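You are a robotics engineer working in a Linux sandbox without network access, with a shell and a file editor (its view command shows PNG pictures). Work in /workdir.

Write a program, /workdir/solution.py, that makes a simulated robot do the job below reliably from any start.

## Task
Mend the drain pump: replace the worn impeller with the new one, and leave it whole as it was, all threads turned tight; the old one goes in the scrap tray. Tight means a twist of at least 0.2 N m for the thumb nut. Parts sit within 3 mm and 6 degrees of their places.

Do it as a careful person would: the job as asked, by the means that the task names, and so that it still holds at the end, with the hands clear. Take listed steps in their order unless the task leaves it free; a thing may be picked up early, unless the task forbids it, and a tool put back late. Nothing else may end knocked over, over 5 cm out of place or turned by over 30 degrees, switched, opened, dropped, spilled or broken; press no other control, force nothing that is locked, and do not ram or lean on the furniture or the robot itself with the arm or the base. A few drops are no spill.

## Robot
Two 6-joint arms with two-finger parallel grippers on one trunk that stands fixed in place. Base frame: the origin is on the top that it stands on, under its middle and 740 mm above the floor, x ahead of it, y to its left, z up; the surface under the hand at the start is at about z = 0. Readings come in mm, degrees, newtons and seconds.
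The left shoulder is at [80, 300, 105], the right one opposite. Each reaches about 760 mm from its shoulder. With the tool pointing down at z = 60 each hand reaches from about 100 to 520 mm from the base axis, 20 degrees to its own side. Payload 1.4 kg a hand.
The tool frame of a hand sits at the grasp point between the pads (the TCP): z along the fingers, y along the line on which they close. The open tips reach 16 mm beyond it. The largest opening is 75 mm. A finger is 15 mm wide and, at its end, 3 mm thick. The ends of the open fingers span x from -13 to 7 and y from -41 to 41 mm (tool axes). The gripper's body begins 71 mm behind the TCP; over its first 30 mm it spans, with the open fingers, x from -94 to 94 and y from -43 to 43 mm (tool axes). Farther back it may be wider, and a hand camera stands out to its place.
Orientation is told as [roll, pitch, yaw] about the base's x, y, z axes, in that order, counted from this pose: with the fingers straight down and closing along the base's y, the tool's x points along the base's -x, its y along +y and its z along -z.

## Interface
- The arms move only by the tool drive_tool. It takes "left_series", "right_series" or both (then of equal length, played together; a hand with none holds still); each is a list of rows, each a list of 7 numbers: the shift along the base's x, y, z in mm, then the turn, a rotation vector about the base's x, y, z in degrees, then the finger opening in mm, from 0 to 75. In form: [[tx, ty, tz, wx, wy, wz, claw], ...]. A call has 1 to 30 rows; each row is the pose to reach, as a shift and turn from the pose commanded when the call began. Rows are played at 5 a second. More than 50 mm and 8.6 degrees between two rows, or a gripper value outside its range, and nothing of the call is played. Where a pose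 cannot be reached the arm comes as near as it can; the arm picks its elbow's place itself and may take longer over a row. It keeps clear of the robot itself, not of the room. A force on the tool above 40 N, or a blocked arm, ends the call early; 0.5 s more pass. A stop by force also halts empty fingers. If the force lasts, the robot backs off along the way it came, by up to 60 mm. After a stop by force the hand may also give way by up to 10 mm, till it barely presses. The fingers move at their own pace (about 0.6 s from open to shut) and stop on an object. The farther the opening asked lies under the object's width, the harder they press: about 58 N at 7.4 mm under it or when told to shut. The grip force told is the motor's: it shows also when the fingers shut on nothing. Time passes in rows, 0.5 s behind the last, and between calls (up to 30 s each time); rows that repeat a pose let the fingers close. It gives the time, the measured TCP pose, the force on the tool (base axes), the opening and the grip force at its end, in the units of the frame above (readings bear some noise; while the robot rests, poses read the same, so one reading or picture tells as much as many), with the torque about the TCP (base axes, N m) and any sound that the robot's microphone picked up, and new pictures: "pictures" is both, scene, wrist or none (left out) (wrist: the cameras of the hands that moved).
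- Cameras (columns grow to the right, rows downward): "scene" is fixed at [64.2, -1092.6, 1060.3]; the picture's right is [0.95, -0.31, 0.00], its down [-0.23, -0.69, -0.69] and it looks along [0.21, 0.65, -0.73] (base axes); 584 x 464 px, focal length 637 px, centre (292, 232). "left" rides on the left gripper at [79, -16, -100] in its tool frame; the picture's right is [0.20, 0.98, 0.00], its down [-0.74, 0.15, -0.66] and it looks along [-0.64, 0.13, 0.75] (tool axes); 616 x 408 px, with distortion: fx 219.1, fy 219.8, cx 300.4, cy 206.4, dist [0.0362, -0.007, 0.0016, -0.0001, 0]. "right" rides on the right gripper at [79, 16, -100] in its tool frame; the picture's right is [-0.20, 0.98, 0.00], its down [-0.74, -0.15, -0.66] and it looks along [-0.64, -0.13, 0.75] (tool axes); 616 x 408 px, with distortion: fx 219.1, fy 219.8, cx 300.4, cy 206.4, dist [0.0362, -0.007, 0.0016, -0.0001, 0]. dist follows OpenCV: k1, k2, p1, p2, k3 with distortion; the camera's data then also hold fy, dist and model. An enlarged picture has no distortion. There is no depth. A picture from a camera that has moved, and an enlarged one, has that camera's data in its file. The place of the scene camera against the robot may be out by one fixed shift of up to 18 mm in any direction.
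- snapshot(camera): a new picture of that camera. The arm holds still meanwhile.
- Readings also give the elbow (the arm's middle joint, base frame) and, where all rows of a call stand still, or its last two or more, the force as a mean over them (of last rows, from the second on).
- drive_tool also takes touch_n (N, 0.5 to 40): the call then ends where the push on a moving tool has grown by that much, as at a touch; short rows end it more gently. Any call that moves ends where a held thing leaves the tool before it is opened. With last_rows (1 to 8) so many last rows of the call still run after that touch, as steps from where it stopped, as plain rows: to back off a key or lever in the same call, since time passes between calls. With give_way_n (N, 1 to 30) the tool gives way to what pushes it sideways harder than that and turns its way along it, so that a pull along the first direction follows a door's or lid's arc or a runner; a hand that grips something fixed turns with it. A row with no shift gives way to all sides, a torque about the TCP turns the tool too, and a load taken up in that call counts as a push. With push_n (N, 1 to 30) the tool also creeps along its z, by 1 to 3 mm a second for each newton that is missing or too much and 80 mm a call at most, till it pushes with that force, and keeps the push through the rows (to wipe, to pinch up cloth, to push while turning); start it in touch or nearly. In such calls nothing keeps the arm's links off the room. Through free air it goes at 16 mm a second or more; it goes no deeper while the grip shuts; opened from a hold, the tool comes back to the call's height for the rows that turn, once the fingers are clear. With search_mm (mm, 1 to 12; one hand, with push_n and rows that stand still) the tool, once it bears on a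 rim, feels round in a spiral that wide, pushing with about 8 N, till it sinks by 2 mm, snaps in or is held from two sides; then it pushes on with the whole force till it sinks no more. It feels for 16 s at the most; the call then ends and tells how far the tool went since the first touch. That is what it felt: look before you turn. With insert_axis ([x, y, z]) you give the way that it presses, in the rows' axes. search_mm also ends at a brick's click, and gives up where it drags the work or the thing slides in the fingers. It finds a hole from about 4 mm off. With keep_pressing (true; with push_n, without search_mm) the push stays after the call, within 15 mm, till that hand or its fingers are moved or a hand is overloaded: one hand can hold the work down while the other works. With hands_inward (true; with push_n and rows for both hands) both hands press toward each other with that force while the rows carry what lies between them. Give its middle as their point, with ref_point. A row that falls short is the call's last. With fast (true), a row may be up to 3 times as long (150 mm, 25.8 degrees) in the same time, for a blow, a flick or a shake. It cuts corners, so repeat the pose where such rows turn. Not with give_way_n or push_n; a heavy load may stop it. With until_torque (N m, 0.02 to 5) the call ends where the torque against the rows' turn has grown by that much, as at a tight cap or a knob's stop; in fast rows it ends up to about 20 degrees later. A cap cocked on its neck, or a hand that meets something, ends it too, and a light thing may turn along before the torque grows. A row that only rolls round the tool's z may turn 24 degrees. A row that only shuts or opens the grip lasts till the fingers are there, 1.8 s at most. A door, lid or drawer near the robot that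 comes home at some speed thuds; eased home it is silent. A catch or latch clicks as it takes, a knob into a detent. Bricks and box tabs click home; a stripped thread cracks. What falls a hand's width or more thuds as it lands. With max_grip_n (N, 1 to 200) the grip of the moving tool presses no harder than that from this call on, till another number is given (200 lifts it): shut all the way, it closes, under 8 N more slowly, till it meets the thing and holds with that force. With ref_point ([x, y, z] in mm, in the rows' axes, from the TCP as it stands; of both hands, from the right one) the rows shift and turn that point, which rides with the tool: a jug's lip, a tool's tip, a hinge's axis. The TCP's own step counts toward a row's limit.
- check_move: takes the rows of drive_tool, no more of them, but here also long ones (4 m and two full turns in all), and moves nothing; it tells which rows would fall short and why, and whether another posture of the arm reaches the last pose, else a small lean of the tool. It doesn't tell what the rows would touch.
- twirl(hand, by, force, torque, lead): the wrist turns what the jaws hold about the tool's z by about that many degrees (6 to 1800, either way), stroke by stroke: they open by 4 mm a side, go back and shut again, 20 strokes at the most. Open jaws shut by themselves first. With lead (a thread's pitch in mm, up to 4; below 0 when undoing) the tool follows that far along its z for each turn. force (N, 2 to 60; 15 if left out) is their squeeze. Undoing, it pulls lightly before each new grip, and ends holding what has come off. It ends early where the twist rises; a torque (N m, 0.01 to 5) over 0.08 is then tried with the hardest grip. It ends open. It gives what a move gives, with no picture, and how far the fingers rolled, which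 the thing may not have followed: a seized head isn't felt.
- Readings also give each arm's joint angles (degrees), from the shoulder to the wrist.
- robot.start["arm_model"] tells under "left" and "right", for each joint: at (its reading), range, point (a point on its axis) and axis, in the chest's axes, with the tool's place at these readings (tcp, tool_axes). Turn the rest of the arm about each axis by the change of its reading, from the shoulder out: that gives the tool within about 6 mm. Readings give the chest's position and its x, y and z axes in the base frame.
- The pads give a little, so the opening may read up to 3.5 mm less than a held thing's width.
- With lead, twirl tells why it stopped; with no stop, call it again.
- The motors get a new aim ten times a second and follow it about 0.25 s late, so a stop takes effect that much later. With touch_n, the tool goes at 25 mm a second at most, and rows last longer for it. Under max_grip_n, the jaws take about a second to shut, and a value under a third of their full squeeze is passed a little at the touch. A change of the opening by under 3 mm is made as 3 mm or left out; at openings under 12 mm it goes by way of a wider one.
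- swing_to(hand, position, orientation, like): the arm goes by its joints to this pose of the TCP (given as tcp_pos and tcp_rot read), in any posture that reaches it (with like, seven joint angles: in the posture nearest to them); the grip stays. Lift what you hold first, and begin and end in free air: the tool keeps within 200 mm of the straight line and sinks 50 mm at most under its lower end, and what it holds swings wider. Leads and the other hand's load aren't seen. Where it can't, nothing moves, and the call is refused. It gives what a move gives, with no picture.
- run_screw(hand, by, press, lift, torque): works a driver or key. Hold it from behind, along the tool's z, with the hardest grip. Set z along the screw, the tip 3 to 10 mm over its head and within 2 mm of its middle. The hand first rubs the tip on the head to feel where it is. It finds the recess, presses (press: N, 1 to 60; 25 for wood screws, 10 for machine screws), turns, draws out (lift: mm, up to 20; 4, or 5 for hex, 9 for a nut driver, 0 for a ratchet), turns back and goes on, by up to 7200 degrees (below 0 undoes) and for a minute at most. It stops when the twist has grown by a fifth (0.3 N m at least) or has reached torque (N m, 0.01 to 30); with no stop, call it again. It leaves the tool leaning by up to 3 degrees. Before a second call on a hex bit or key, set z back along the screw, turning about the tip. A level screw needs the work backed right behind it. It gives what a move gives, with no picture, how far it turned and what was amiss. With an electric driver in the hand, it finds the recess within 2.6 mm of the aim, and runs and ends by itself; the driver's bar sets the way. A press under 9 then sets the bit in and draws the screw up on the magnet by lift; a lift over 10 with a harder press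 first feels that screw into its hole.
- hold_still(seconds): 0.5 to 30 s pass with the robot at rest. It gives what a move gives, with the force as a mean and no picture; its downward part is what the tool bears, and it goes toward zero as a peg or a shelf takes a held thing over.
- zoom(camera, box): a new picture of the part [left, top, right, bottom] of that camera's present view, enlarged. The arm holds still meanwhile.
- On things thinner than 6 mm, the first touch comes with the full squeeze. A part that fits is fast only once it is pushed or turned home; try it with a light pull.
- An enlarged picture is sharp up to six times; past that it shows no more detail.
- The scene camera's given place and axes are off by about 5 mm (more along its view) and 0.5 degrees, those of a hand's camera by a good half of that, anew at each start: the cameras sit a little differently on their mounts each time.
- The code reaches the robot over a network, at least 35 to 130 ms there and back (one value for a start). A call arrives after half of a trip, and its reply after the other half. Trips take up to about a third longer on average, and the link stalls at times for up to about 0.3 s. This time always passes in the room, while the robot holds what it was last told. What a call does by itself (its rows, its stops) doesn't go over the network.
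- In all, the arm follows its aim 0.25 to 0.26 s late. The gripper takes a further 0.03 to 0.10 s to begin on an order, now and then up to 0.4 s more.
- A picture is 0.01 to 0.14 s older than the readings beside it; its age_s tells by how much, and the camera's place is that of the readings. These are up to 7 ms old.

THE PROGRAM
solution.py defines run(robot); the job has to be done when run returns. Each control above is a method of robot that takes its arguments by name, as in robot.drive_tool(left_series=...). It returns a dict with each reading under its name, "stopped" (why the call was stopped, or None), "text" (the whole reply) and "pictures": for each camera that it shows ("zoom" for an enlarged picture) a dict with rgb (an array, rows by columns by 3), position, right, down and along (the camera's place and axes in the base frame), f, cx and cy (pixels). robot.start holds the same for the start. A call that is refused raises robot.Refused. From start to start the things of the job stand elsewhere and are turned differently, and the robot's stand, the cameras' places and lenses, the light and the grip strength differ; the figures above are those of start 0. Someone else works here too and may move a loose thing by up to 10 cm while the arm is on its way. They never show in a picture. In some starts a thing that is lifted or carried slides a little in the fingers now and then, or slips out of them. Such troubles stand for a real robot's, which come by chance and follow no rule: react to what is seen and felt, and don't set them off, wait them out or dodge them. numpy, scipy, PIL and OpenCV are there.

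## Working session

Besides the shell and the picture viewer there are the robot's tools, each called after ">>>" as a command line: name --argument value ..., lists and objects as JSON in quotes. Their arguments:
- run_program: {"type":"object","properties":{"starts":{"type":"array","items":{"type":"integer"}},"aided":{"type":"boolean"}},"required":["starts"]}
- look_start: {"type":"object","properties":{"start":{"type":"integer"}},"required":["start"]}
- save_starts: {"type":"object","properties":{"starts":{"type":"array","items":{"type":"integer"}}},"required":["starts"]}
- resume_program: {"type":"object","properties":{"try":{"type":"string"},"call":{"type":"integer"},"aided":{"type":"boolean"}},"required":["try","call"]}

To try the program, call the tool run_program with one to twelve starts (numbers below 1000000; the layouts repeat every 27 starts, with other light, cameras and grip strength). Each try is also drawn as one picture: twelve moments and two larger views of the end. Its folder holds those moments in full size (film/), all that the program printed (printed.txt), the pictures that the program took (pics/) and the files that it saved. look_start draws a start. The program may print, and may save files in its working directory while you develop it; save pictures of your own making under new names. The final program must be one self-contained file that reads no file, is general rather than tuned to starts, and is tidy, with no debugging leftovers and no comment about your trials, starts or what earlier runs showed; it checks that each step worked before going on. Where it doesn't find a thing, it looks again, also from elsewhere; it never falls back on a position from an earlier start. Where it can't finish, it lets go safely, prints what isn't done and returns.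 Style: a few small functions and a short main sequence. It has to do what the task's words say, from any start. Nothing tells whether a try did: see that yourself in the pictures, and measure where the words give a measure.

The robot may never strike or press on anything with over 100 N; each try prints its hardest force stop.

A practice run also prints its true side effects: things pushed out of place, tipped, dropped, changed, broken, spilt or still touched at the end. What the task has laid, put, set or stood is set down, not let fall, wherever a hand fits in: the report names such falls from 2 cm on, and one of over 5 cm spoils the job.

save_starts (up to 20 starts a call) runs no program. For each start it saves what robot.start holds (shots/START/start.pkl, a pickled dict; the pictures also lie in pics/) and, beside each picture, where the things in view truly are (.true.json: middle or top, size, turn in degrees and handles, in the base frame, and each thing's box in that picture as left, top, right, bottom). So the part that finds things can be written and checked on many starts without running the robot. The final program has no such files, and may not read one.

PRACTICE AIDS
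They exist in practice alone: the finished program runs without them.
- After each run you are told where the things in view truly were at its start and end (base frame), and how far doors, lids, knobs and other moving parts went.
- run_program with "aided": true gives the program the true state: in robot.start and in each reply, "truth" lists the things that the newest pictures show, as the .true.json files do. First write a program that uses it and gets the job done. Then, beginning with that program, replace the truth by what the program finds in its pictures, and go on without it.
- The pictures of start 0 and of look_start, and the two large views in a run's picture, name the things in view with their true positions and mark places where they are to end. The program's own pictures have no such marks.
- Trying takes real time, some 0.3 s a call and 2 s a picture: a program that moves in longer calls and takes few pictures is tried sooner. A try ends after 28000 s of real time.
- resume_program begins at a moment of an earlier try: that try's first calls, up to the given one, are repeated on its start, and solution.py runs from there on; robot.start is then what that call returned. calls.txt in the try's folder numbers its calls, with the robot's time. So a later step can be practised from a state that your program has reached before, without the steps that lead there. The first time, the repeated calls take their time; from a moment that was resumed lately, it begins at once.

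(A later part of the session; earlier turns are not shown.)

```bash
cd /workdir && ls && wc -l src/* && cat src/00* src/10* src/20* 2>/dev/null
```

```text
__pycache__
dev
pics
runs
shots
solution.py
src
start0
tab.py
  150 src/10_geometry.py
  124 src/20_shapes.py
  158 src/30_vision.py
   85 src/35_search.py
  151 src/40_hand.py
  178 src/50_cell.py
  210 src/60_carry.py
  126 src/70_nuts.py
  119 src/80_main.py
 1301 total
"""Replace the impeller of a drain pump.

Poses are 4x4 matrices in the base frame (mm, degrees). The arms' readings are a little
off, so every grip and every fit is lined up by a hand camera: a solid model of the part
is laid on the edges in the picture, which gives its pose relative to the fingers.
"""
import contextlib
import itertools

import cv2
import numpy as np
from numpy.linalg import inv, norm
from scipy.ndimage import binary_opening, distance_transform_edt, gaussian_filter1d
from scipy.spatial import ConvexHull
from scipy.spatial.transform import Rotation


class Trouble(Exception):
    """A step did not work."""


# ---------------------------------------------------------------- geometry

DOWN = np.diag([-1.0, 1.0, -1.0])
UP = np.array([0.0, 0.0, 1.0])
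GRIP = np.array([-2.0, 0.0, 9.0])      # where the pads hold a part, in the tool frame
SHOULDER = {"left": np.array([60.0, 300.0, 105.0]), "right": np.array([60.0, -300.0, 105.0])}
UPPER_ARM, FOREARM, ELBOW_BEND, WRIST_LINK = 264.1, 252.2, 13.76, 74.0
WRIST = np.array([-44.0, 0.0, -166.3])  # where the last two axes meet, in the tool frame
JOINT_RANGE = np.array([[-140, -80, 22, -85, 8, -114], [140, 110, 168, 85, 172, 114]])


def turn(vector):
    return Rotation.from_rotvec(np.radians(vector)).as_matrix()


def turn_between(start, end):
    return np.degrees(Rotation.from_matrix(end[:3, :3] @ start[:3, :3].T).as_rotvec())


def pose(position=(0, 0, 0), rotation=np.eye(3)):
    matrix = np.eye(4)
    matrix[:3, :3], matrix[:3, 3] = rotation, position
    return matrix


def upright(x=0.0, y=0.0, z=0.0, yaw=0.0):
    return pose((x, y, z), turn(UP * yaw))


def apply(frame, points):
    return np.asarray(points, float) @ frame[:3, :3].T + frame[:3, 3]


def place_of(frame):
    return frame[:3, 3]


def bearing(vector):
    return np.degrees(np.arctan2(vector[1], vector[0]))


def yaw_of(frame):
    return bearing(frame[:3, 0])


def tilt_of(frame):
    return np.degrees(np.arccos(np.clip(frame[2, 2], -1, 1)))


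def wrapped(angle, period=360.0):
    return (angle + period / 2) % period - period / 2


def raised(frame, height):
    return pose(UP * height) @ frame


def swung(frame, centre, vector):
    """The frame turned about a point."""
    rotation = turn(vector)
    return pose(centre - rotation @ centre, rotation) @ frame


def between(start, end, share):
    return pose(place_of(start) + share * (place_of(end) - place_of(start)),
                turn(share * turn_between(start, end)) @ start[:3, :3])


def levelled(frame, centre):
    """The frame turned most of the way to the nearest attitude in which a part stands or lies."""
    axis, off = np.cross(frame[:3, 2], UP), wrapped(tilt_of(frame), 90)
    return swung(frame, centre, axis / (norm(axis) + 1e-9) * (off - np.clip(0.7 * off, -5, 5)))


def slid_onto(axis, frame, point, eye):
    """The frame, shifted along the line of sight to a point until that point is nearest to an axis."""
    start, end = apply(inv(axis), [eye, point])[:, :2]
    return pose((point - eye) * (end @ (start - end)) / norm(start - end) ** 2) @ frame


def gripping(point, yaw, lean):
    """Tool pose with the pads on a point; the fingers lean toward the bearing `yaw`."""
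    rotation = turn(UP * yaw) @ turn([0, -lean, 0]) @ DOWN
    return pose(point - rotation @ GRIP, rotation)


def joint_angles(side, tool):
    """The six joint angles that give a tool pose; an outstretched arm if it is too far."""
    wrist = apply(tool, WRIST) - SHOULDER[side]
    swing = bearing(wrist)
    x, _, z = (turn(UP * -swing) @ tool[:3, :3]).T
    pitch = np.arctan2(z[0], -z[2])
    out = norm(wrist[:2]) - 20 - WRIST_LINK * np.sin(pitch)
    up = wrist[2] + WRIST_LINK * np.cos(pitch)
    span = np.clip(np.hypot(out, up), 20, UPPER_ARM + FOREARM - 0.01)
    lift = np.degrees(np.arctan2(out, up) - np.arccos(
        (UPPER_ARM ** 2 + span ** 2 - FOREARM ** 2) / (2 * UPPER_ARM * span)))
    elbow = 180 + ELBOW_BEND - np.degrees(np.arccos(
        (UPPER_ARM ** 2 + FOREARM ** 2 - span ** 2) / (2 * UPPER_ARM * FOREARM)))
    back = -np.array([np.cos(pitch), 0, np.sin(pitch)])
    roll = np.degrees(np.arctan2(np.cross(back, x) @ z, back @ x))
    return np.array([swing, lift, elbow, 180 - np.degrees(pitch) - lift - elbow,
                     90 + np.degrees(np.arcsin(z[1])), roll])


def arm_frames(side, angles):
    """Frames of the upper arm, forearm, wrist link and tool; a link runs along its z."""
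    swing, lift, elbow, bend, sway, roll = angles
    upper = pose(SHOULDER[side], turn(UP * swing)) @ pose((20, 0, 0), turn([0, lift, 0]))
    fore = upper @ pose(UP * UPPER_ARM, turn([0, elbow - ELBOW_BEND, 0]))
    link = fore @ pose(UP * FOREARM, turn([0, bend + ELBOW_BEND, 0]))
    tool = link @ pose(UP * WRIST_LINK, turn([90 - sway, 0, 0]) @ turn(UP * roll)) @ pose(-WRIST)
    return upper, fore, link, tool


def joint_room(side, tool):
    """Degrees left to the nearest end of a joint's range; negative if out of reach."""
    angles = joint_angles(side, tool)
    return min((angles - JOINT_RANGE[0]).min(), (JOINT_RANGE[1] - angles).min())


def within_reach(side, tool):
    """The pose, leant outward about the pads as far as the wrist needs it."""
    pads = apply(tool, GRIP)
    axis = turn(UP * bearing(pads - SHOULDER[side])) @ (0, -1, 0)
    leant = (swung(tool, pads, axis * lean) for lean in range(60))
    return next((option for option in leant if joint_room(side, option) >= 0), tool)


# ---------------------------------------------------------------- models of the parts

# Lightness (logarithm), yellowness and redness, counted from those of the bench.
LOOK_WEIGHT = np.array([1.0, 2.5, 2.5])
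LOOKS = {name: np.array(look) * LOOK_WEIGHT for name, look in dict(
    bench=(0, 0, 0), brass=(-0.4, 0.5, 0.17), bore=(-1.3, 0.42, 0.19), grey=(-0.18, 0.045, 0.05),
    black=(-0.92, 0.045, 0.055), steel=(-0.1, 0.055, 0.065), red=(-0.4, 0.14, 0.45),
    white=(0.25, 0.08, 0.07), worn=(-0.25, 0.23, 0.19), copper=(-0.65, 0.28, 0.3),
    finger=(-1.1, 0.045, 0.055)).items()}


class Solid:
    """A convex piece of a part."""

    def __init__(self, look, points, planes=None):
        self.look, self.points = look, np.array(points, float)
        self.planes = planes if planes is not None else np.unique(
            ConvexHull(self.points).equations.round(5), axis=0)


def lathe(look, *rings, sides=32):
    """A round solid from (radius, height) pairs."""
    angles = np.arange(sides) * 2 * np.pi / sides
    return [Solid(look, [(r * np.cos(a), r * np.sin(a), z) for r, z in rings for a in angles])]


def patch(look, radius, height):
    """A round spot of another colour on a face."""
    return lathe(look, (radius, height), (radius, height + 0.03), sides=24 if radius < 20 else 32)


def block(look, xs, ys, zs):
    return [Solid(look, list(itertools.product(xs, ys, zs)))]


def placed(frame, solids):
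    back = inv(frame)
    return [Solid(s.look, apply(frame, s.points), s.planes @ back) for s in solids]


def repeated(frames, solids):
    return [solid for frame in frames for solid in placed(frame, solids)]


def fingers(gap):
    tip = [(5.7, 0, 14.7), (-5.1, 0, 14.7), (5.7, 2.9, 14.7), (-5.1, 2.9, 14.7)]
    knee = [(5.6, 0.4, -9.9), (-28.7, 0.3, -9.9), (5.6, 7.3, -9.9), (-28.7, 3, -9.9)]
    root = [(7.2, 4, -45), (-48, 2.6, -45), (7.2, 18.3, -45), (-48, 4, -45)]
    return [Solid("finger", (np.array(piece) + (0, gap / 2, 0)) * (1, side, 1))
            for side in (1, -1) for piece in (tip + knee, knee + root)]


PALM = block("finger", (-94, 15), (-70, 70), (-100, -45))
PLATE_TOP, NUT_SEAT, STUD_TOP = 70.0, 90.0, 102.0
STUDS = [upright(yaw=angle) @ upright(56) for angle in (90, 210, 330)]
NUT = (lathe("brass", (12.7, 6), (12.7, 17.3), (12, 18)) + lathe("brass", (8, 0), (8, 6.5))
       + patch("bore", 3.27, 18) + patch("bore", 3.27, -0.03))
NUT_LYING = [pose(UP * 18, turn([180, 0, 0]))] + [
    upright(yaw=yaw) @ pose((-11, 0, 12.7), turn([0, 90, 0])) for yaw in range(0, 360, 30)]
COVER = (lathe("grey", (39.1, 0), (39.1, 20.8), (34, 26.2))
         + lathe("grey", (15.8, 20), (16.7, 47), (15.8, 51.8))
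         + patch("black", 11.9, 51.8)
         + placed(pose(UP * 11.5, turn([90, 0, 0])), lathe("grey", (9.6, 30), (9.6, 72)))
         + repeated(STUDS, lathe("grey", (9.1, 0), (9.1, 20)) + patch("black", 3.8, 20)
                    + block("grey", (-20, -6), (-4, 4), (0, 14))))
MOTOR = (lathe("black", (67.65, 63.8), (67.65, PLATE_TOP))
         + patch("red", 37.9, PLATE_TOP) + patch("black", 34.55, PLATE_TOP + 0.03)
         + repeated(STUDS, lathe("black", (2.9, PLATE_TOP), (2.9, 90), sides=16)
                    + lathe("steel", (2.9, 90), (2.9, 100), (1.8, STUD_TOP), sides=16)))


def impeller(look):
    vane = block(look, (5, 28.9), (-1.1, 1.1), (2, 13.1))
    return (lathe(look, (30.15, 0.1), (30.15, 2.95)) + lathe(look, (9, 2), (9, 23), (8, 24))
            + repeated([upright(yaw=60 * k) for k in range(6)], vane))


STAND = (block("steel", (-85, 85), (-60, 60), (0, 4)) + block("copper", (-62, 62), (-20, 20), (8, 50))
         + block("grey", (-30, 30), (-32, 32), (4, 63)))
TRAY = block("red", (-57, 57), (-57, 57), (0, 4)) + repeated(
    [upright(yaw=90 * k) for k in range(4)], block("red", (56, 60), (-54, 54), (0, 28)))


class Part:
    """A thing of the job. `local` is its pose on its `carrier`: a hand, another part, or nothing.

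    It looks the same after a turn by `period`, and much the same in its `guises`. The pads take
    it at the height `grip`, where it is `width` wide. It is clear of the pump when it is `entry`
    above its `seat` there.
    """

    def __init__(self, name, model, period, grip=0.0, width=0.0, entry=0.0, seat=None, rough=(), guises=()):
        self.name, self.model, self.period, self.rough = name, model, period, list(rough)
        self.grip, self.width, self.entry, self.seat = grip, width, entry, seat
        points = np.vstack([solid.points for solid in model])
        self.radius, self.height = norm(points[:, :2], axis=1).max(), points[:, 2].max()
        self.carrier, self.local, self.lost = None, np.eye(4), True
        self.yaws, self.guises = np.arange(0, period, 15), [np.eye(4), *guises]

    @property
    def known(self):
        return not self.lost and (not isinstance(self.carrier, Part) or self.carrier.known)

    @property
    def pose(self):
        return self.local if self.carrier is None else self.carrier.pose @ self.local

    @property
    def middle(self):
        return apply(self.pose, UP * 0.7 * self.height)

    def settle(self, frame, carrier):
        self.carrier, self.lost = carrier, False
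        self.local = frame if carrier is None else inv(carrier.pose) @ frame

    def missing(self):
        self.lost = True
        return Trouble(f"the {self.name} is not where it should be")

    def turns(self):
        """The turns that leave the part looking the same."""
        return [upright(yaw=yaw) for yaw in range(0, 360, self.period)]
```

```bash
cd /workdir && cat src/30* src/35*
```

```text
# ---------------------------------------------------------------- fitting a model to a picture

class View:
    """A picture without distortion, with its camera."""

    def __init__(self, picture, correction=np.eye(4)):
        self.rgb, self.f = picture["rgb"], picture["f"]
        self.centre = np.array([picture["cx"], picture["cy"]]) - 0.5
        self.size = np.array(self.rgb.shape[1::-1])
        if "dist" in picture:
            lens, ideal = (np.array([[self.f, 0, self.centre[0]], [0, fy, self.centre[1]], [0, 0, 1]])
                           for fy in (picture["fy"], self.f))
            self.rgb = cv2.undistort(self.rgb, lens, np.array(picture["dist"]), None, ideal)
        axes = np.array([picture["right"], picture["down"], picture["along"]]).T
        self.camera = pose(picture["position"], Rotation.from_matrix(axes).as_matrix()) @ correction
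        r, g, b = cv2.split(self.rgb.astype(np.float32))
        looks = np.dstack([np.log((r + g + b) / 3 + 10), (g - b) / (g + b + 20), (r - g) / (r + g + 20)])
        self.looks = cv2.GaussianBlur((looks * LOOK_WEIGHT).astype(np.float32), (0, 0), 0.8)

    def pixel(self, points):
        local = apply(inv(self.camera), points)
        return local[..., :2] / np.maximum(local[..., 2:], 1) * self.f + self.centre

    def ray(self, pixels):
        flat = (np.asarray(pixels, float) - self.centre) / self.f
        return np.concatenate([flat, np.ones_like(flat[..., :1])], -1) @ self.camera[:3, :3].T

    def shows(self, pixels, border=4):
        return ((pixels > border) & (pixels < self.size - 1 - border)).all(-1)


def first_hit(solids, eye, rays):
    """Index of the solid that each ray meets first (or -1), and how far along the ray."""
    depth, index = np.full(len(rays), np.inf), np.full(len(rays), -1)
    for number, solid in enumerate(solids):
        slope = rays @ solid.planes[:, :3].T + 1e-12
        reach = -(solid.planes[:, :3] @ eye + solid.planes[:, 3]) / slope
        enter = np.where(slope < 0, reach, 0).max(1)
        hit = (enter < np.where(slope > 0, reach, np.inf).min(1)) & (enter < depth)
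        depth[hit], index[hit] = enter[hit], number
    return index, depth


def silhouette(view, solid, spacing=5):
    """Points along a solid's outline, with their outward normals in the picture."""
    pixels = view.pixel(solid.points)
    ring = cv2.convexHull(pixels.astype(np.float32), returnPoints=False)[:, 0]
    ring = np.append(ring, ring[0])
    sides = np.diff(pixels[ring], axis=0)
    lengths = norm(sides, axis=1)
    run = np.append(0, np.cumsum(lengths))
    stops = np.arange(spacing / 2, run[-1], max(spacing, run[-1] / 400))
    side = np.searchsorted(run, stops) - 1
    share = ((stops - run[side]) / lengths[side])[:, None]
    points = solid.points[ring[side]] * (1 - share) + solid.points[ring[side + 1]] * share
    return points, sides[side, ::-1] * (1, -1) / lengths[side, None]


def visible_edges(view, solids, others):
    """Outline points that can be seen, their normals, and the step in looks across them."""
    outlines = [silhouette(view, solid) for solid in solids]
    owner = np.concatenate([np.full(len(points), i) for i, (points, _) in enumerate(outlines)])
    points, normals = (np.vstack(column) for column in zip(*outlines))
    shown = view.shows(view.pixel(points))
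    points, normals, owner = points[shown], normals[shown], owner[shown]
    scene = solids + others
    inner, outer, beyond = (
        first_hit(scene, place_of(view.camera), view.ray(view.pixel(points) + offset * normals))[0]
        for offset in (-0.7, 1.5, 4))
    looks = np.array([LOOKS[solid.look] for solid in scene] + [LOOKS["bench"]])
    steps = looks[outer] - looks[owner]
    at_finger = np.array([solid.look == "finger" for solid in scene] + [False])[outer]
    keep = ((inner == owner) & (norm(steps, axis=1) > 0.15) & ~at_finger
            & (looks[beyond] == looks[outer]).all(1))
    return points[keep], normals[keep], steps[keep]


def edge_response(view, pixels, normals, steps, reach):
    """How much of the expected step the picture has at each offset along each normal."""
    offsets = np.arange(-reach - 3, reach + 4)[None, :, None]
    at = (pixels[:, None] + normals[:, None] * offsets).astype(np.float32)
    looks = cv2.remap(view.looks, at[..., 0], at[..., 1], cv2.INTER_LINEAR, borderMode=cv2.BORDER_REPLICATE)
    shares = gaussian_filter1d(looks, 0.8, axis=1, order=1)[:, 3:-3] * steps[:, None]
    faint = abs(steps[:, 0]) < 0.2  # light and shade decide which side of such an edge is darker
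    shares[faint, :, 0] = abs(shares[faint, :, 0])
    return 3.2 * shares.sum(2) / (steps ** 2).sum(1, keepdims=True)


def best_shift(response, slopes, extent):
    """The shift of the whole model, up to an extent along each axis, that meets the most edges."""
    reach, line = response.shape[1] // 2, np.linspace(-1, 1, 13)
    shifts = np.array(list(itertools.product(line, line, line[::2]))) * extent
    widened = cv2.dilate(response.astype(np.float32), np.ones((1, 1 + 2 * (reach // 12)), np.uint8))
    widened = np.pad(np.minimum(widened, 0.6), ((0, 0), (1, 1)))
    columns = np.rint(shifts @ slopes.T).astype(int).clip(-reach - 1, reach + 1) + reach + 1
    return shifts[widened[np.arange(len(response)), columns].mean(1).argmax()]


def nearest_edges(response, expected, width):
    """Offset of the best edge near the expected one, and how far it can be trusted."""
    reach = response.shape[1] // 2
    offsets = np.arange(1 - reach, reach)
    middle = response[:, 1:-1]
    peaks = np.where((middle >= response[:, 2:]) & (middle > response[:, :-2]), middle.clip(0), 0)
    best = (peaks ** 0.7 * np.exp(-((offsets - expected[:, None]) / width) ** 2 / 4.5)).argmax(1)
    before, peak, after = (response[np.arange(len(best)), best + i] for i in range(3))
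    fraction = (before - after) / np.minimum(2 * (before - 2 * peak + after), -1e-6)
    return offsets[best] + fraction.clip(-0.5, 0.5), np.clip(2 * peak, 0, 1) * (peak > 0.12)


def fit(view, model, guess, others, slack):
    """Pose of a model in a view, and which points of its outline lie on edges there.

    `others` may hide the model. The guess may be off by `slack`: sideways, in height, tilt and yaw.
    """
    pivot = apply(guess, np.mean([solid.points.mean(0) for solid in model], 0))
    slack, scale = np.repeat(slack, (2, 1, 2, 1)), view.f / norm(pivot - place_of(view.camera))
    doubt, widest, total = np.diag(1.0 / slack ** 2), min(1.6 * max(slack[:3]) * scale, 90), np.zeros(6)

    def moved(change):
        return pose(change[:3]) @ swung(guess, pivot, change[3:])

    for reach in [int(r) for r in (widest, widest / 2.5, widest / 6) if r > 7] + [6, 4, 3]:
        points, normals, steps = visible_edges(view, placed(moved(total), model), list(others))
        if len(points) < 15:
            return guess, np.zeros(1, bool)
        pixels, local = view.pixel(points), apply(inv(moved(total)), points)
        slopes = np.array([((view.pixel(apply(moved(total + 0.01 * axis), local)) - pixels) * normals).sum(1)
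                           for axis in np.eye(6)]).T / 0.01
        response = edge_response(view, pixels, normals, steps, reach)
        change = np.zeros(6)
        if reach > 7:
            change[:3] = best_shift(response, slopes[:, :3], 1.2 * slack[:3] * reach / widest)
        for width in (max(reach / 5, 2), max(reach / 10, 1.5), 1.5):
            offsets, trust = nearest_edges(response, slopes @ change, width)
            for _ in range(4):
                weights = 0.2 * trust / (1 + (2 * (offsets - slopes @ change) / width) ** 2) ** 2
                change = np.linalg.solve(slopes.T @ (slopes * weights[:, None]) + doubt,
                                         slopes.T @ (weights * offsets) - doubt @ total)
        total = total + change
    agree = (abs(offsets - slopes @ change) < max(1.5, 0.35 * scale)) & (trust > 0.3)
    DEV.setdefault('fits', {})[moved(total).tobytes()] = (apply(moved(total), local), agree)  # dev
    return moved(total), agree


def best_fit(view, model, guesses, others, slack, due=0):
    """The fit that explains the most edges, and its quality from 0 to 1; `due` edge points should show."""
    def best(fits):
        return max(fits, key=lambda result: result[1].sum() - 1.5 * (~result[1]).sum())

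    frame, agree = best([fit(view, model, guess, others, slack) for guess in guesses])
    if 0.25 < agree.mean() < 0.75:
        frame, agree = best([(frame, agree)] + [fit(view, model, frame @ upright(yaw=yaw), others, np.minimum(slack, 6))
                                                for yaw in (-5, 0, 5)])
    mark(view, *DEV.pop('fits', {}).get(frame.tobytes(), (np.zeros((0, 3)), [])))  # dev
    return frame, agree.sum() / max(len(agree) + 6, due)


# ---------------------------------------------------------------- searching the bench

CELL = 5.0
CELLS = np.stack(np.meshgrid(np.arange(-50, 900, CELL), np.arange(-800, 800, CELL), 0.0, indexing="ij"), -1)[:, :, 0]


def distances(point):
    return norm(CELLS[..., :2] - point[:2], axis=-1)


def on_cells(view, image, height=0.0, outside=0.0):
    """An image of the view, laid out on the level plane at a height."""
    at = view.pixel(CELLS + UP * height).astype(np.float32)
    return cv2.remap(image, at[..., 0], at[..., 1], cv2.INTER_LINEAR, borderValue=(outside,) * 3)


def bench_look(view):
    """The colour of the bench: the commonest bluish one in front of the robot."""
    ahead = (abs(CELLS - (360, 0, 0)) < (260, 620, 1)).all(-1) & view.shows(view.pixel(CELLS))
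    looks = on_cells(view, view.looks)[ahead]
    if len(looks) < 100:
        return np.full(3, 99.0)
    warmth = looks[:, 1:].sum(1)
    typical = np.median(looks[warmth <= np.percentile(warmth, 25)], 0)
    for _ in range(3):
        distance = norm((looks - typical) * (0.3, 1, 1), axis=1)
        typical = np.median(looks[distance <= max(0.13, distance.min())], 0)
    return typical


def likeness(view, bench, name):
    """For each pixel, from 0 to 1, how much it looks like a material."""
    spread = np.append(0.4, 0.055 + 0.3 * abs(LOOKS[name][1:]))
    return np.exp(-0.5 * (((view.looks - bench - LOOKS[name]) / spread) ** 2).sum(2)).astype(np.float32)


def top_view(model):
    """Some points on top of a model and on the bench round it, by material."""
    low, high = (bound(np.vstack([solid.points for solid in model]), 0) for bound in (np.min, np.max))
    margin = 12 + 0.04 * norm(high - low)
    eye = UP * 1e5
    rays = np.random.default_rng(0).uniform(low - margin, high + margin, (1500, 3)) * (1, 1, 0) - eye
    index, depth = first_hit(model, eye, rays)
    points = eye + rays * np.minimum(depth, 1)[:, None]
    names = np.array([solid.look for solid in model] + ["bench"])[index]
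    return {name: points[names == name][:24] for name in sorted(set(names)) if (names == name).sum() > 20}


def search(view, model, yaws):
    """For each yaw and cell: how well the model's colours match when it stands there."""
    bench, samples, edge = bench_look(view), top_view(model), 60
    levels = {}
    for name, points in samples.items():
        image = likeness(view, bench, name)
        for level in set(np.rint(points[:, 2] / CELL)):
            levels[name, level] = np.pad(on_cells(view, image, level * CELL), edge)
    rows, columns = CELLS.shape[:2]
    scores = np.ones((len(yaws), rows, columns), np.float32)
    for score, yaw in zip(scores, yaws):
        for name, points in samples.items():
            steps = np.rint(apply(upright(yaw=yaw), points) / CELL).astype(int) + (edge, edge, 0)
            score *= sum(levels[name, k][i:i + rows, j:j + columns] for i, j, k in steps) / len(steps) + 0.02
    return scores ** (1 / len(samples))


def candidates(view, model, yaws, allowed):
    """The likeliest places of a model on the bench, each as a list of poses to try."""
    scores = search(view, model, yaws)
    best = scores.max(0) * allowed
    for _ in range(3):
        cell = np.unravel_index(best.argmax(), best.shape)
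        if best[cell] > 0.3:
            note("   candidate", CELLS[cell], best[cell])  # dev
            yield [upright(*CELLS[cell], yaw) for yaw in yaws[np.argsort(-scores[:, cell[0], cell[1]])[:6]]]
        best[distances(CELLS[cell]) < 60] = 0


def bare_cells(view):
    """The cells in which a view shows the bare bench, in light or in shade."""
    light, yellow, red = cv2.split(cv2.blur(view.looks, (3, 3)) - bench_look(view).astype(np.float32))
    bare = (abs(yellow + red) < 0.14) & (abs(yellow - red) < 0.12) & (light > -0.75) & (light < 0.4)
    bare = on_cells(view, bare.astype(np.float32)) > 0.5
    return binary_opening(bare, iterations=2)
```

```bash
cd /workdir && cat src/40* src/50*
```

```text
# ---------------------------------------------------------------- cameras and hands

STICTION = np.array([0.26, 0.45, 0.5, 0.44, 0.46, 0.38])  # degrees that a joint trails its command
HULL = np.array([(100, -25, -85), (100, 25, -85), (55, 0, -90), (10, -50, -71), (10, 50, -71), (-45, -50, -71),
                 (-45, 50, -71), (-94, -45, -71), (-94, 45, -71), (-130, 0, -200)], float)
TIPS = np.array([(0, -25, 15), (0, 25, 15)], float)


class Camera:
    def __init__(self, robot, name):
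        self.robot, self.name, self.correction = robot, name, np.eye(4)
        self.lens = View(robot.start["pictures"][name])

    def body(self):
        """Solids that move with the camera and may hide things."""
        return []

    def overview(self):
        reply = self.robot.snapshot(camera=self.name)
        seen_truth(reply)  # dev
        return View(reply["pictures"][self.name], self.correction)

    def look(self, point, radius):
        """An enlarged picture of a ball round a point."""
        size, depth = self.lens.size, max(apply(inv(self.lens.camera), point)[2], 40)
        half = size * np.clip(radius * self.lens.f / depth / size[1], 1 / 12, 1 / 2)
        middle = np.clip(self.lens.pixel(point), half, size - half)
        box = [int(round(v)) for v in (*(middle - half), *(middle + half))]
        reply = self.robot.zoom(camera=self.name, box=box)
        seen_truth(reply)  # dev
        return View(reply["pictures"]["zoom"], self.correction)


class Hand(Camera):
    """One arm with its camera. The tool is meant to be at `aim`, is told `order`, and reads `pose`."""

    def __init__(self, robot, name):
        super().__init__(robot, name)
        self.reply, self.shoulder = robot.start, SHOULDER[name]
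        self.aim = self.order = self.pose
        self.claw, self.sag, self.drag = 75.0, np.zeros(6), np.zeros(6)
        self.mount, self.trust = inv(self.pose) @ self.lens.camera, 0.6
        ahead = bearing(place_of(self.pose) - self.shoulder)
        self.home, self.rest = self.perch(ahead), self.perch(ahead, 260, 370, 70)

    def perch(self, azimuth, out=210, height=200, lean=15):
        """A pose drawn in high over the bench, from which the camera looks toward a bearing."""
        return gripping(self.shoulder * (1, 1, 0) + turn(UP * azimuth) @ (out, 0, height), azimuth, lean)

    def read(self, name):
        return np.array(self.reply[f"{self.name}_{name}"], float)

    @property
    def pose(self):
        rotation = Rotation.from_euler("xyz", self.read("tcp_rot"), degrees=True).as_matrix()
        return pose(self.read("tcp_pos"), rotation @ DOWN)

    @property
    def gap(self):
        return float(self.read("finger_gap"))

    @property
    def grips(self):
        return bool(self.read("gripper_force") > 6)

    def body(self):
        return placed(self.pose, fingers(self.gap) + PALM)

    def look(self, point, radius):
        self.lens.camera = self.pose @ self.mount @ self.correction
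        return super().look(point, radius)

    def calibrate(self):
        """Learn from the open fingertips how the camera sits on its mount."""
        view = self.look(place_of(self.pose), 40)
        seen, quality = best_fit(view, fingers(self.gap), [self.pose], placed(self.pose, PALM), (5, 5, 0.2, 0.2))
        note("calibrate", self.name, place_of(inv(self.pose) @ seen), quality)  # dev
        if quality > self.trust:
            self.correction = self.correction @ inv(view.camera) @ self.pose @ inv(seen) @ view.camera
            self.trust = quality

    def head_for(self, tool):
        """Aim at a pose; gives the order for it, which allows for the joints' friction."""
        before, self.aim = joint_angles(self.name, self.aim), within_reach(self.name, tool)
        angles = joint_angles(self.name, self.aim)
        self.drag = np.clip(self.drag + (angles - before) / 0.08, -1, 1)
        return arm_frames(self.name, angles + self.sag + self.drag * STICTION)[-1]

    def send(self, orders, claws):
        rows, last, fast = [], np.zeros(3), False
        for before, order, claw in zip((self.order, *orders), orders, claws):
            short = turn_between(self.order, order)
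            last = min((short, short * (1 - 360 / max(norm(short), 1e-12))), key=lambda way: norm(way - last))
            rows.append([float(v) for v in (*(place_of(order) - place_of(self.order)), *last, claw)])
            fast |= bool(norm(turn_between(before, order)) > 8 or norm(place_of(order) - place_of(before)) > 48)
        try:
            self.reply = self.robot.drive_tool(**{f"{self.name}_series": rows}, fast=fast)
            self.order, self.claw = orders[-1], claws[-1]
            trace(self, len(rows), fast)  # dev
            hitch = self.reply["stopped"] or ("out of reach" if "out of reach" in self.reply["text"] else None)
        except self.robot.Refused as refusal:
            hitch = refusal
        if hitch:
            self.aim = self.order = self.pose
            raise Trouble(f"the {self.name} arm stopped ({hitch})")

    def play(self, targets, claws=None, step=35.0, swing=6.0):
        """Drive through poses, in straight rows of at most `step` mm and `swing` degrees."""
        rows, last = [], self.aim
        for target, claw in zip(targets, np.broadcast_to(self.claw if claws is None else claws, len(targets))):
            count = 1 + int(max(norm(place_of(target) - place_of(last)) / step, norm(turn_between(last, target)) / swing))
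            rows += [(self.head_for(between(last, target, (i + 1) / count)), claw) for i in range(count)]
            last = target
        for first in range(0, len(rows), 30):
            self.send(*zip(*rows[first:first + 30]))

    def sync(self):
        """Order the present aim outright, since rows only shift whatever was ordered before."""
        angles = Rotation.from_matrix(self.aim[:3, :3] @ DOWN).as_euler("xyz", degrees=True)
        with contextlib.suppress(self.robot.Refused):
            self.reply = self.robot.swing_to(hand=self.name, position=place_of(self.aim).tolist(),
                                             orientation=angles.tolist(), like=self.read("joint angles").tolist())
            self.order, self.sag = self.aim, np.zeros(6)
        trace(self, 0, "sync")  # dev

    def set_claw(self, claw):
        self.play([self.aim], claw)

    def rise(self, height, step=15.0):
        self.play([raised(self.aim, height)], step=step)

    def reach(self, goal):
        """Come down onto a pose with every joint on a known side of its friction, and learn the sag."""
        wanted = joint_angles(self.name, within_reach(self.name, goal))
        descent = wanted - joint_angles(self.name, raised(goal, 8))
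        run_up = np.where(descent < -0.6, -1, 1) * np.maximum(abs(descent), (0.7, 1, 1, 1, 1, 1))
        self.play([arm_frames(self.name, wanted - share * run_up)[-1] for share in (1, 1, 0.7, 0.45, 0.25, 0.1, 0)])
        lag = np.clip(wanted - joint_angles(self.name, self.pose), -0.7, 0.7)
        self.sag = np.clip(self.sag + 0.7 * lag, -2, 2)

    def lower(self, most):
        """Go down in small steps until the hand is held up; tells by how much it lags then."""
        free = (self.pose - self.aim)[2, 3]
        for _ in range(int(most / 3)):
            self.rise(-3)
            held_up = (self.pose - self.aim)[2, 3] - free
            if held_up > 6:
                break
        return held_up


# ---------------------------------------------------------------- what stands where

GOOD, SURE = 0.55, 0.65  # quality of a fit that confirms a part, and of one that finds it anew


class Cell:
    """The hands, the parts and the map of the bench."""

    def __init__(self, robot):
        self.hands, self.scene = [Hand(robot, side) for side in SHOULDER], Camera(robot, "scene")
        on_plate = upright(z=PLATE_TOP)
        self.pump = Part("pump", MOTOR, 360, rough=STAND)
        self.tray = Part("scrap tray", TRAY, 90)
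        self.cover = Part("cover", COVER, 360, 40, 32.5, 32, on_plate, guises=[upright(yaw=120), upright(yaw=240)])
        self.worn = Part("worn impeller", impeller("worn"), 60, 21, 18, 15, on_plate)
        self.new = Part("new impeller", impeller("white"), 60, 21, 18, 15, on_plate)
        self.nuts = [Part("thumb nut", NUT, 15, 13, 25.4, 12, raised(stud, NUT_SEAT), guises=NUT_LYING)
                     for stud in STUDS]
        self.parts = [self.pump, self.tray, self.cover, self.worn, self.new, *self.nuts]
        for part in (self.cover, self.worn, *self.nuts):
            part.settle(part.seat, self.pump)
        self.busy, self.bare, self.clutter = self.hands[0], np.zeros(CELLS.shape[:2], bool), np.zeros((0, 4))

    def standing(self):
        """The parts that are known to be on the bench or on each other."""
        return [part for part in self.parts if part.known and part.carrier not in self.hands]

    def held(self, hand):
        return [part for part in self.parts if part.carrier is hand]

    def over_seat(self, part):
        return (inv(self.pump.pose @ part.seat) @ part.pose)[2, 3]

    def whole(self, part):
        """The model of a part with all that sits on it."""
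        return part.model + [solid for rider in self.parts if rider.carrier is part and not rider.lost
                             for solid in placed(rider.local, rider.model)]

    def surroundings(self, part, camera):
        """What may hide a part. Loose nuts are left out, since one may have been taken for another."""
        rest = [other for other in self.parts if other.known and part not in (other, other.carrier)
                and (other.carrier or other not in self.nuts)]
        return camera.body() + [solid for other in rest for solid in placed(other.pose, other.model)]

    def expect(self, part, slack):
        """Where a part should be, and the slack of that guess."""
        if part.carrier is self.pump:
            return self.pump.pose @ raised(part.seat, self.over_seat(part)), (1.5, slack, 1, 2)
        if part.carrier in self.hands:
            return part.pose, (slack, slack, slack / 2, slack / 2)
        return levelled(part.pose, part.middle), (slack, slack, 2, 4)

    def see(self, camera, view, part, slack, yaws=(0,)):
        """Correct a part's pose from a view; tells whether the part is there."""
        guess, slack = self.expect(part, slack)
        frame, quality = best_fit(view, self.whole(part), [guess @ upright(yaw=yaw) for yaw in yaws],
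                                  self.surroundings(part, camera), slack)
        note("   see", DEV['n'], part.name, quality, place_of(frame), euler(frame), true_of(part, frame))  # dev
        if part in self.nuts and part.carrier is self.pump:
            frame = slid_onto(self.pump.pose @ part.seat, frame, apply(frame, UP * part.grip), place_of(view.camera))
        if quality > GOOD:
            part.settle(frame, part.carrier)
        return quality > GOOD

    def spot(self, camera, view, part):
        """Try the likeliest places in a view for a part that is on the bench."""
        allowed = np.minimum(*(distances(hand.shoulder) for hand in self.hands)) < 680
        for places in candidates(view, self.whole(part) + part.rough, part.yaws, allowed):
            close = camera.look(apply(places[0], UP * 0.7 * part.height), part.radius + 30)
            guesses = [place @ guise for place in places for guise in part.guises]
            size = part.radius * close.f / norm(place_of(places[0]) - place_of(close.camera))
            frame, quality = best_fit(close, self.whole(part), guesses, camera.body(),
                                      (max(12, 0.35 * part.radius), 12, 2, 8), due=0.9 * size)
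            note("   spot", DEV['n'], part.name, quality, place_of(frame), euler(frame), true_of(part, frame))  # dev
            if quality > SURE and abs(frame[2, 3]) < 50:
                part.settle(frame, None)
                return True
        return False

    def map_clutter(self):
        """Take whatever is neither bare bench nor a part for an obstacle that rises from its rim."""
        for part in self.standing():
            self.bare |= distances(part.middle) < part.radius + (50 if part.rough else 15)
        depth = distance_transform_edt(~self.bare)[::3, ::3] * CELL
        rim = (depth > CELL) & (depth < 150)
        self.clutter = np.column_stack([CELLS[::3, ::3][rim][:, :2], np.full(rim.sum(), 15.0),
                                        np.minimum(40 + 2 * depth[rim], 270)])

    def posts(self):
        """All that a hand has to keep clear of, as upright cylinders: x, y, radius, top."""
        parts = [part for part in self.parts if part in self.standing() or part is self.pump]
        return np.vstack([self.clutter, (0, 0, 50, 900), (0, 0, 1e4, 0)]
                         + [(*arm.shoulder[:2], 50, 350) for arm in self.hands]
                         + [(*part.middle[:2], part.radius, part.pose[2, 3] + part.height) for part in parts])


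def clearances(posts, points):
    """The distance of each point from the nearest post; negative inside one."""
    beside = norm(points[:, None, :2] - posts[:, :2], axis=2) - posts[:, 2]
    above = points[:, None, 2] - posts[:, 3]
    return (np.hypot(beside.clip(0), above.clip(0)) + np.maximum(beside, above).clip(None, 0)).min(1)


def strain(hand, posts, tool, lift):
    """How awkward it is to stand at a pose and to go up from it."""
    crowding = ((50 - clearances(posts, apply(tool, HULL))).clip(0) ** 2).sum() / 100
    room = min(joint_room(hand.name, tool), joint_room(hand.name, raised(tool, lift)))
    return crowding + 2 * max(3 - room, 0) ** 2


def retire(cell):
    """Take the busy hand up and out of the way."""
    if not np.allclose(cell.busy.aim, cell.busy.rest):
        travel(cell, cell.busy, cell.busy.home)
        cell.busy.play([cell.busy.rest], swing=8)


def travel(cell, hand, goal, claw=None):
    """Take a hand up, across and down to a pose, once the other one is out of the way."""
    if cell.busy is not hand:
        retire(cell)
        cell.busy = hand
    if np.allclose(hand.aim, hand.rest):
        hand.play([hand.home], swing=8)
    rim = np.array([turn(UP * angle)[:, 0] for angle in range(0, 360, 45)])
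    points = np.vstack([HULL, TIPS] + [apply(part.local, rim * part.radius) for part in cell.held(hand)])
    posts = cell.posts()
    for level in range(90, 211, 10):
        start, end = (joint_angles(hand.name, within_reach(hand.name, raised(
            tool, max(level - apply(tool, GRIP)[2], 0)))) for tool in (hand.aim, goal))
        across = [arm_frames(hand.name, angles)[-1] for angles in np.linspace(start, end, 6)]
        if min(clearances(posts, apply(tool, points)).min() for tool in across) > 25:
            break
    note(" travel", hand.name, "level", level, apply(goal, GRIP), joint_angles(hand.name, goal))  # dev
    claw = hand.claw if claw is None else claw
    hand.play(across + [goal], [hand.claw] + [claw] * 6)


def viewpoints(cell, azimuths):
    """Move the hands from perch to perch, and give the camera that has a new view each time."""
    for hand in sorted(cell.hands, key=lambda hand: hand is not cell.busy):
        travel(cell, hand, hand.home)
        yield hand
        for azimuth in azimuths:
            travel(cell, hand, hand.perch(-azimuth * np.sign(hand.shoulder[1])))
            yield hand
    retire(cell)
    yield cell.scene


def find(cell, part):
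    """Look for a part on the bench: from where the hand is, then from elsewhere."""
    for camera in itertools.chain([cell.busy], viewpoints(cell, (20, 50))):
        if cell.spot(camera, camera.overview(), part):
            return
    raise Trouble(f"the {part.name} is not to be found")


def survey(cell):
    """Calibrate the hand cameras, map the bench, and find the pump, the tray and the new impeller."""
    for hand in cell.hands:
        hand.rise(40)
        hand.play([hand.home])
        hand.sync()
    for camera in viewpoints(cell, (38,)):
        if camera in cell.hands:
            camera.calibrate()
        view = camera.overview()
        cell.bare |= bare_cells(view)
        for part in cell.parts:
            if part.lost:
                cell.spot(camera, view, part)
    for part in cell.parts:
        if part.lost:
            find(cell, part)
    cell.map_clutter()
```

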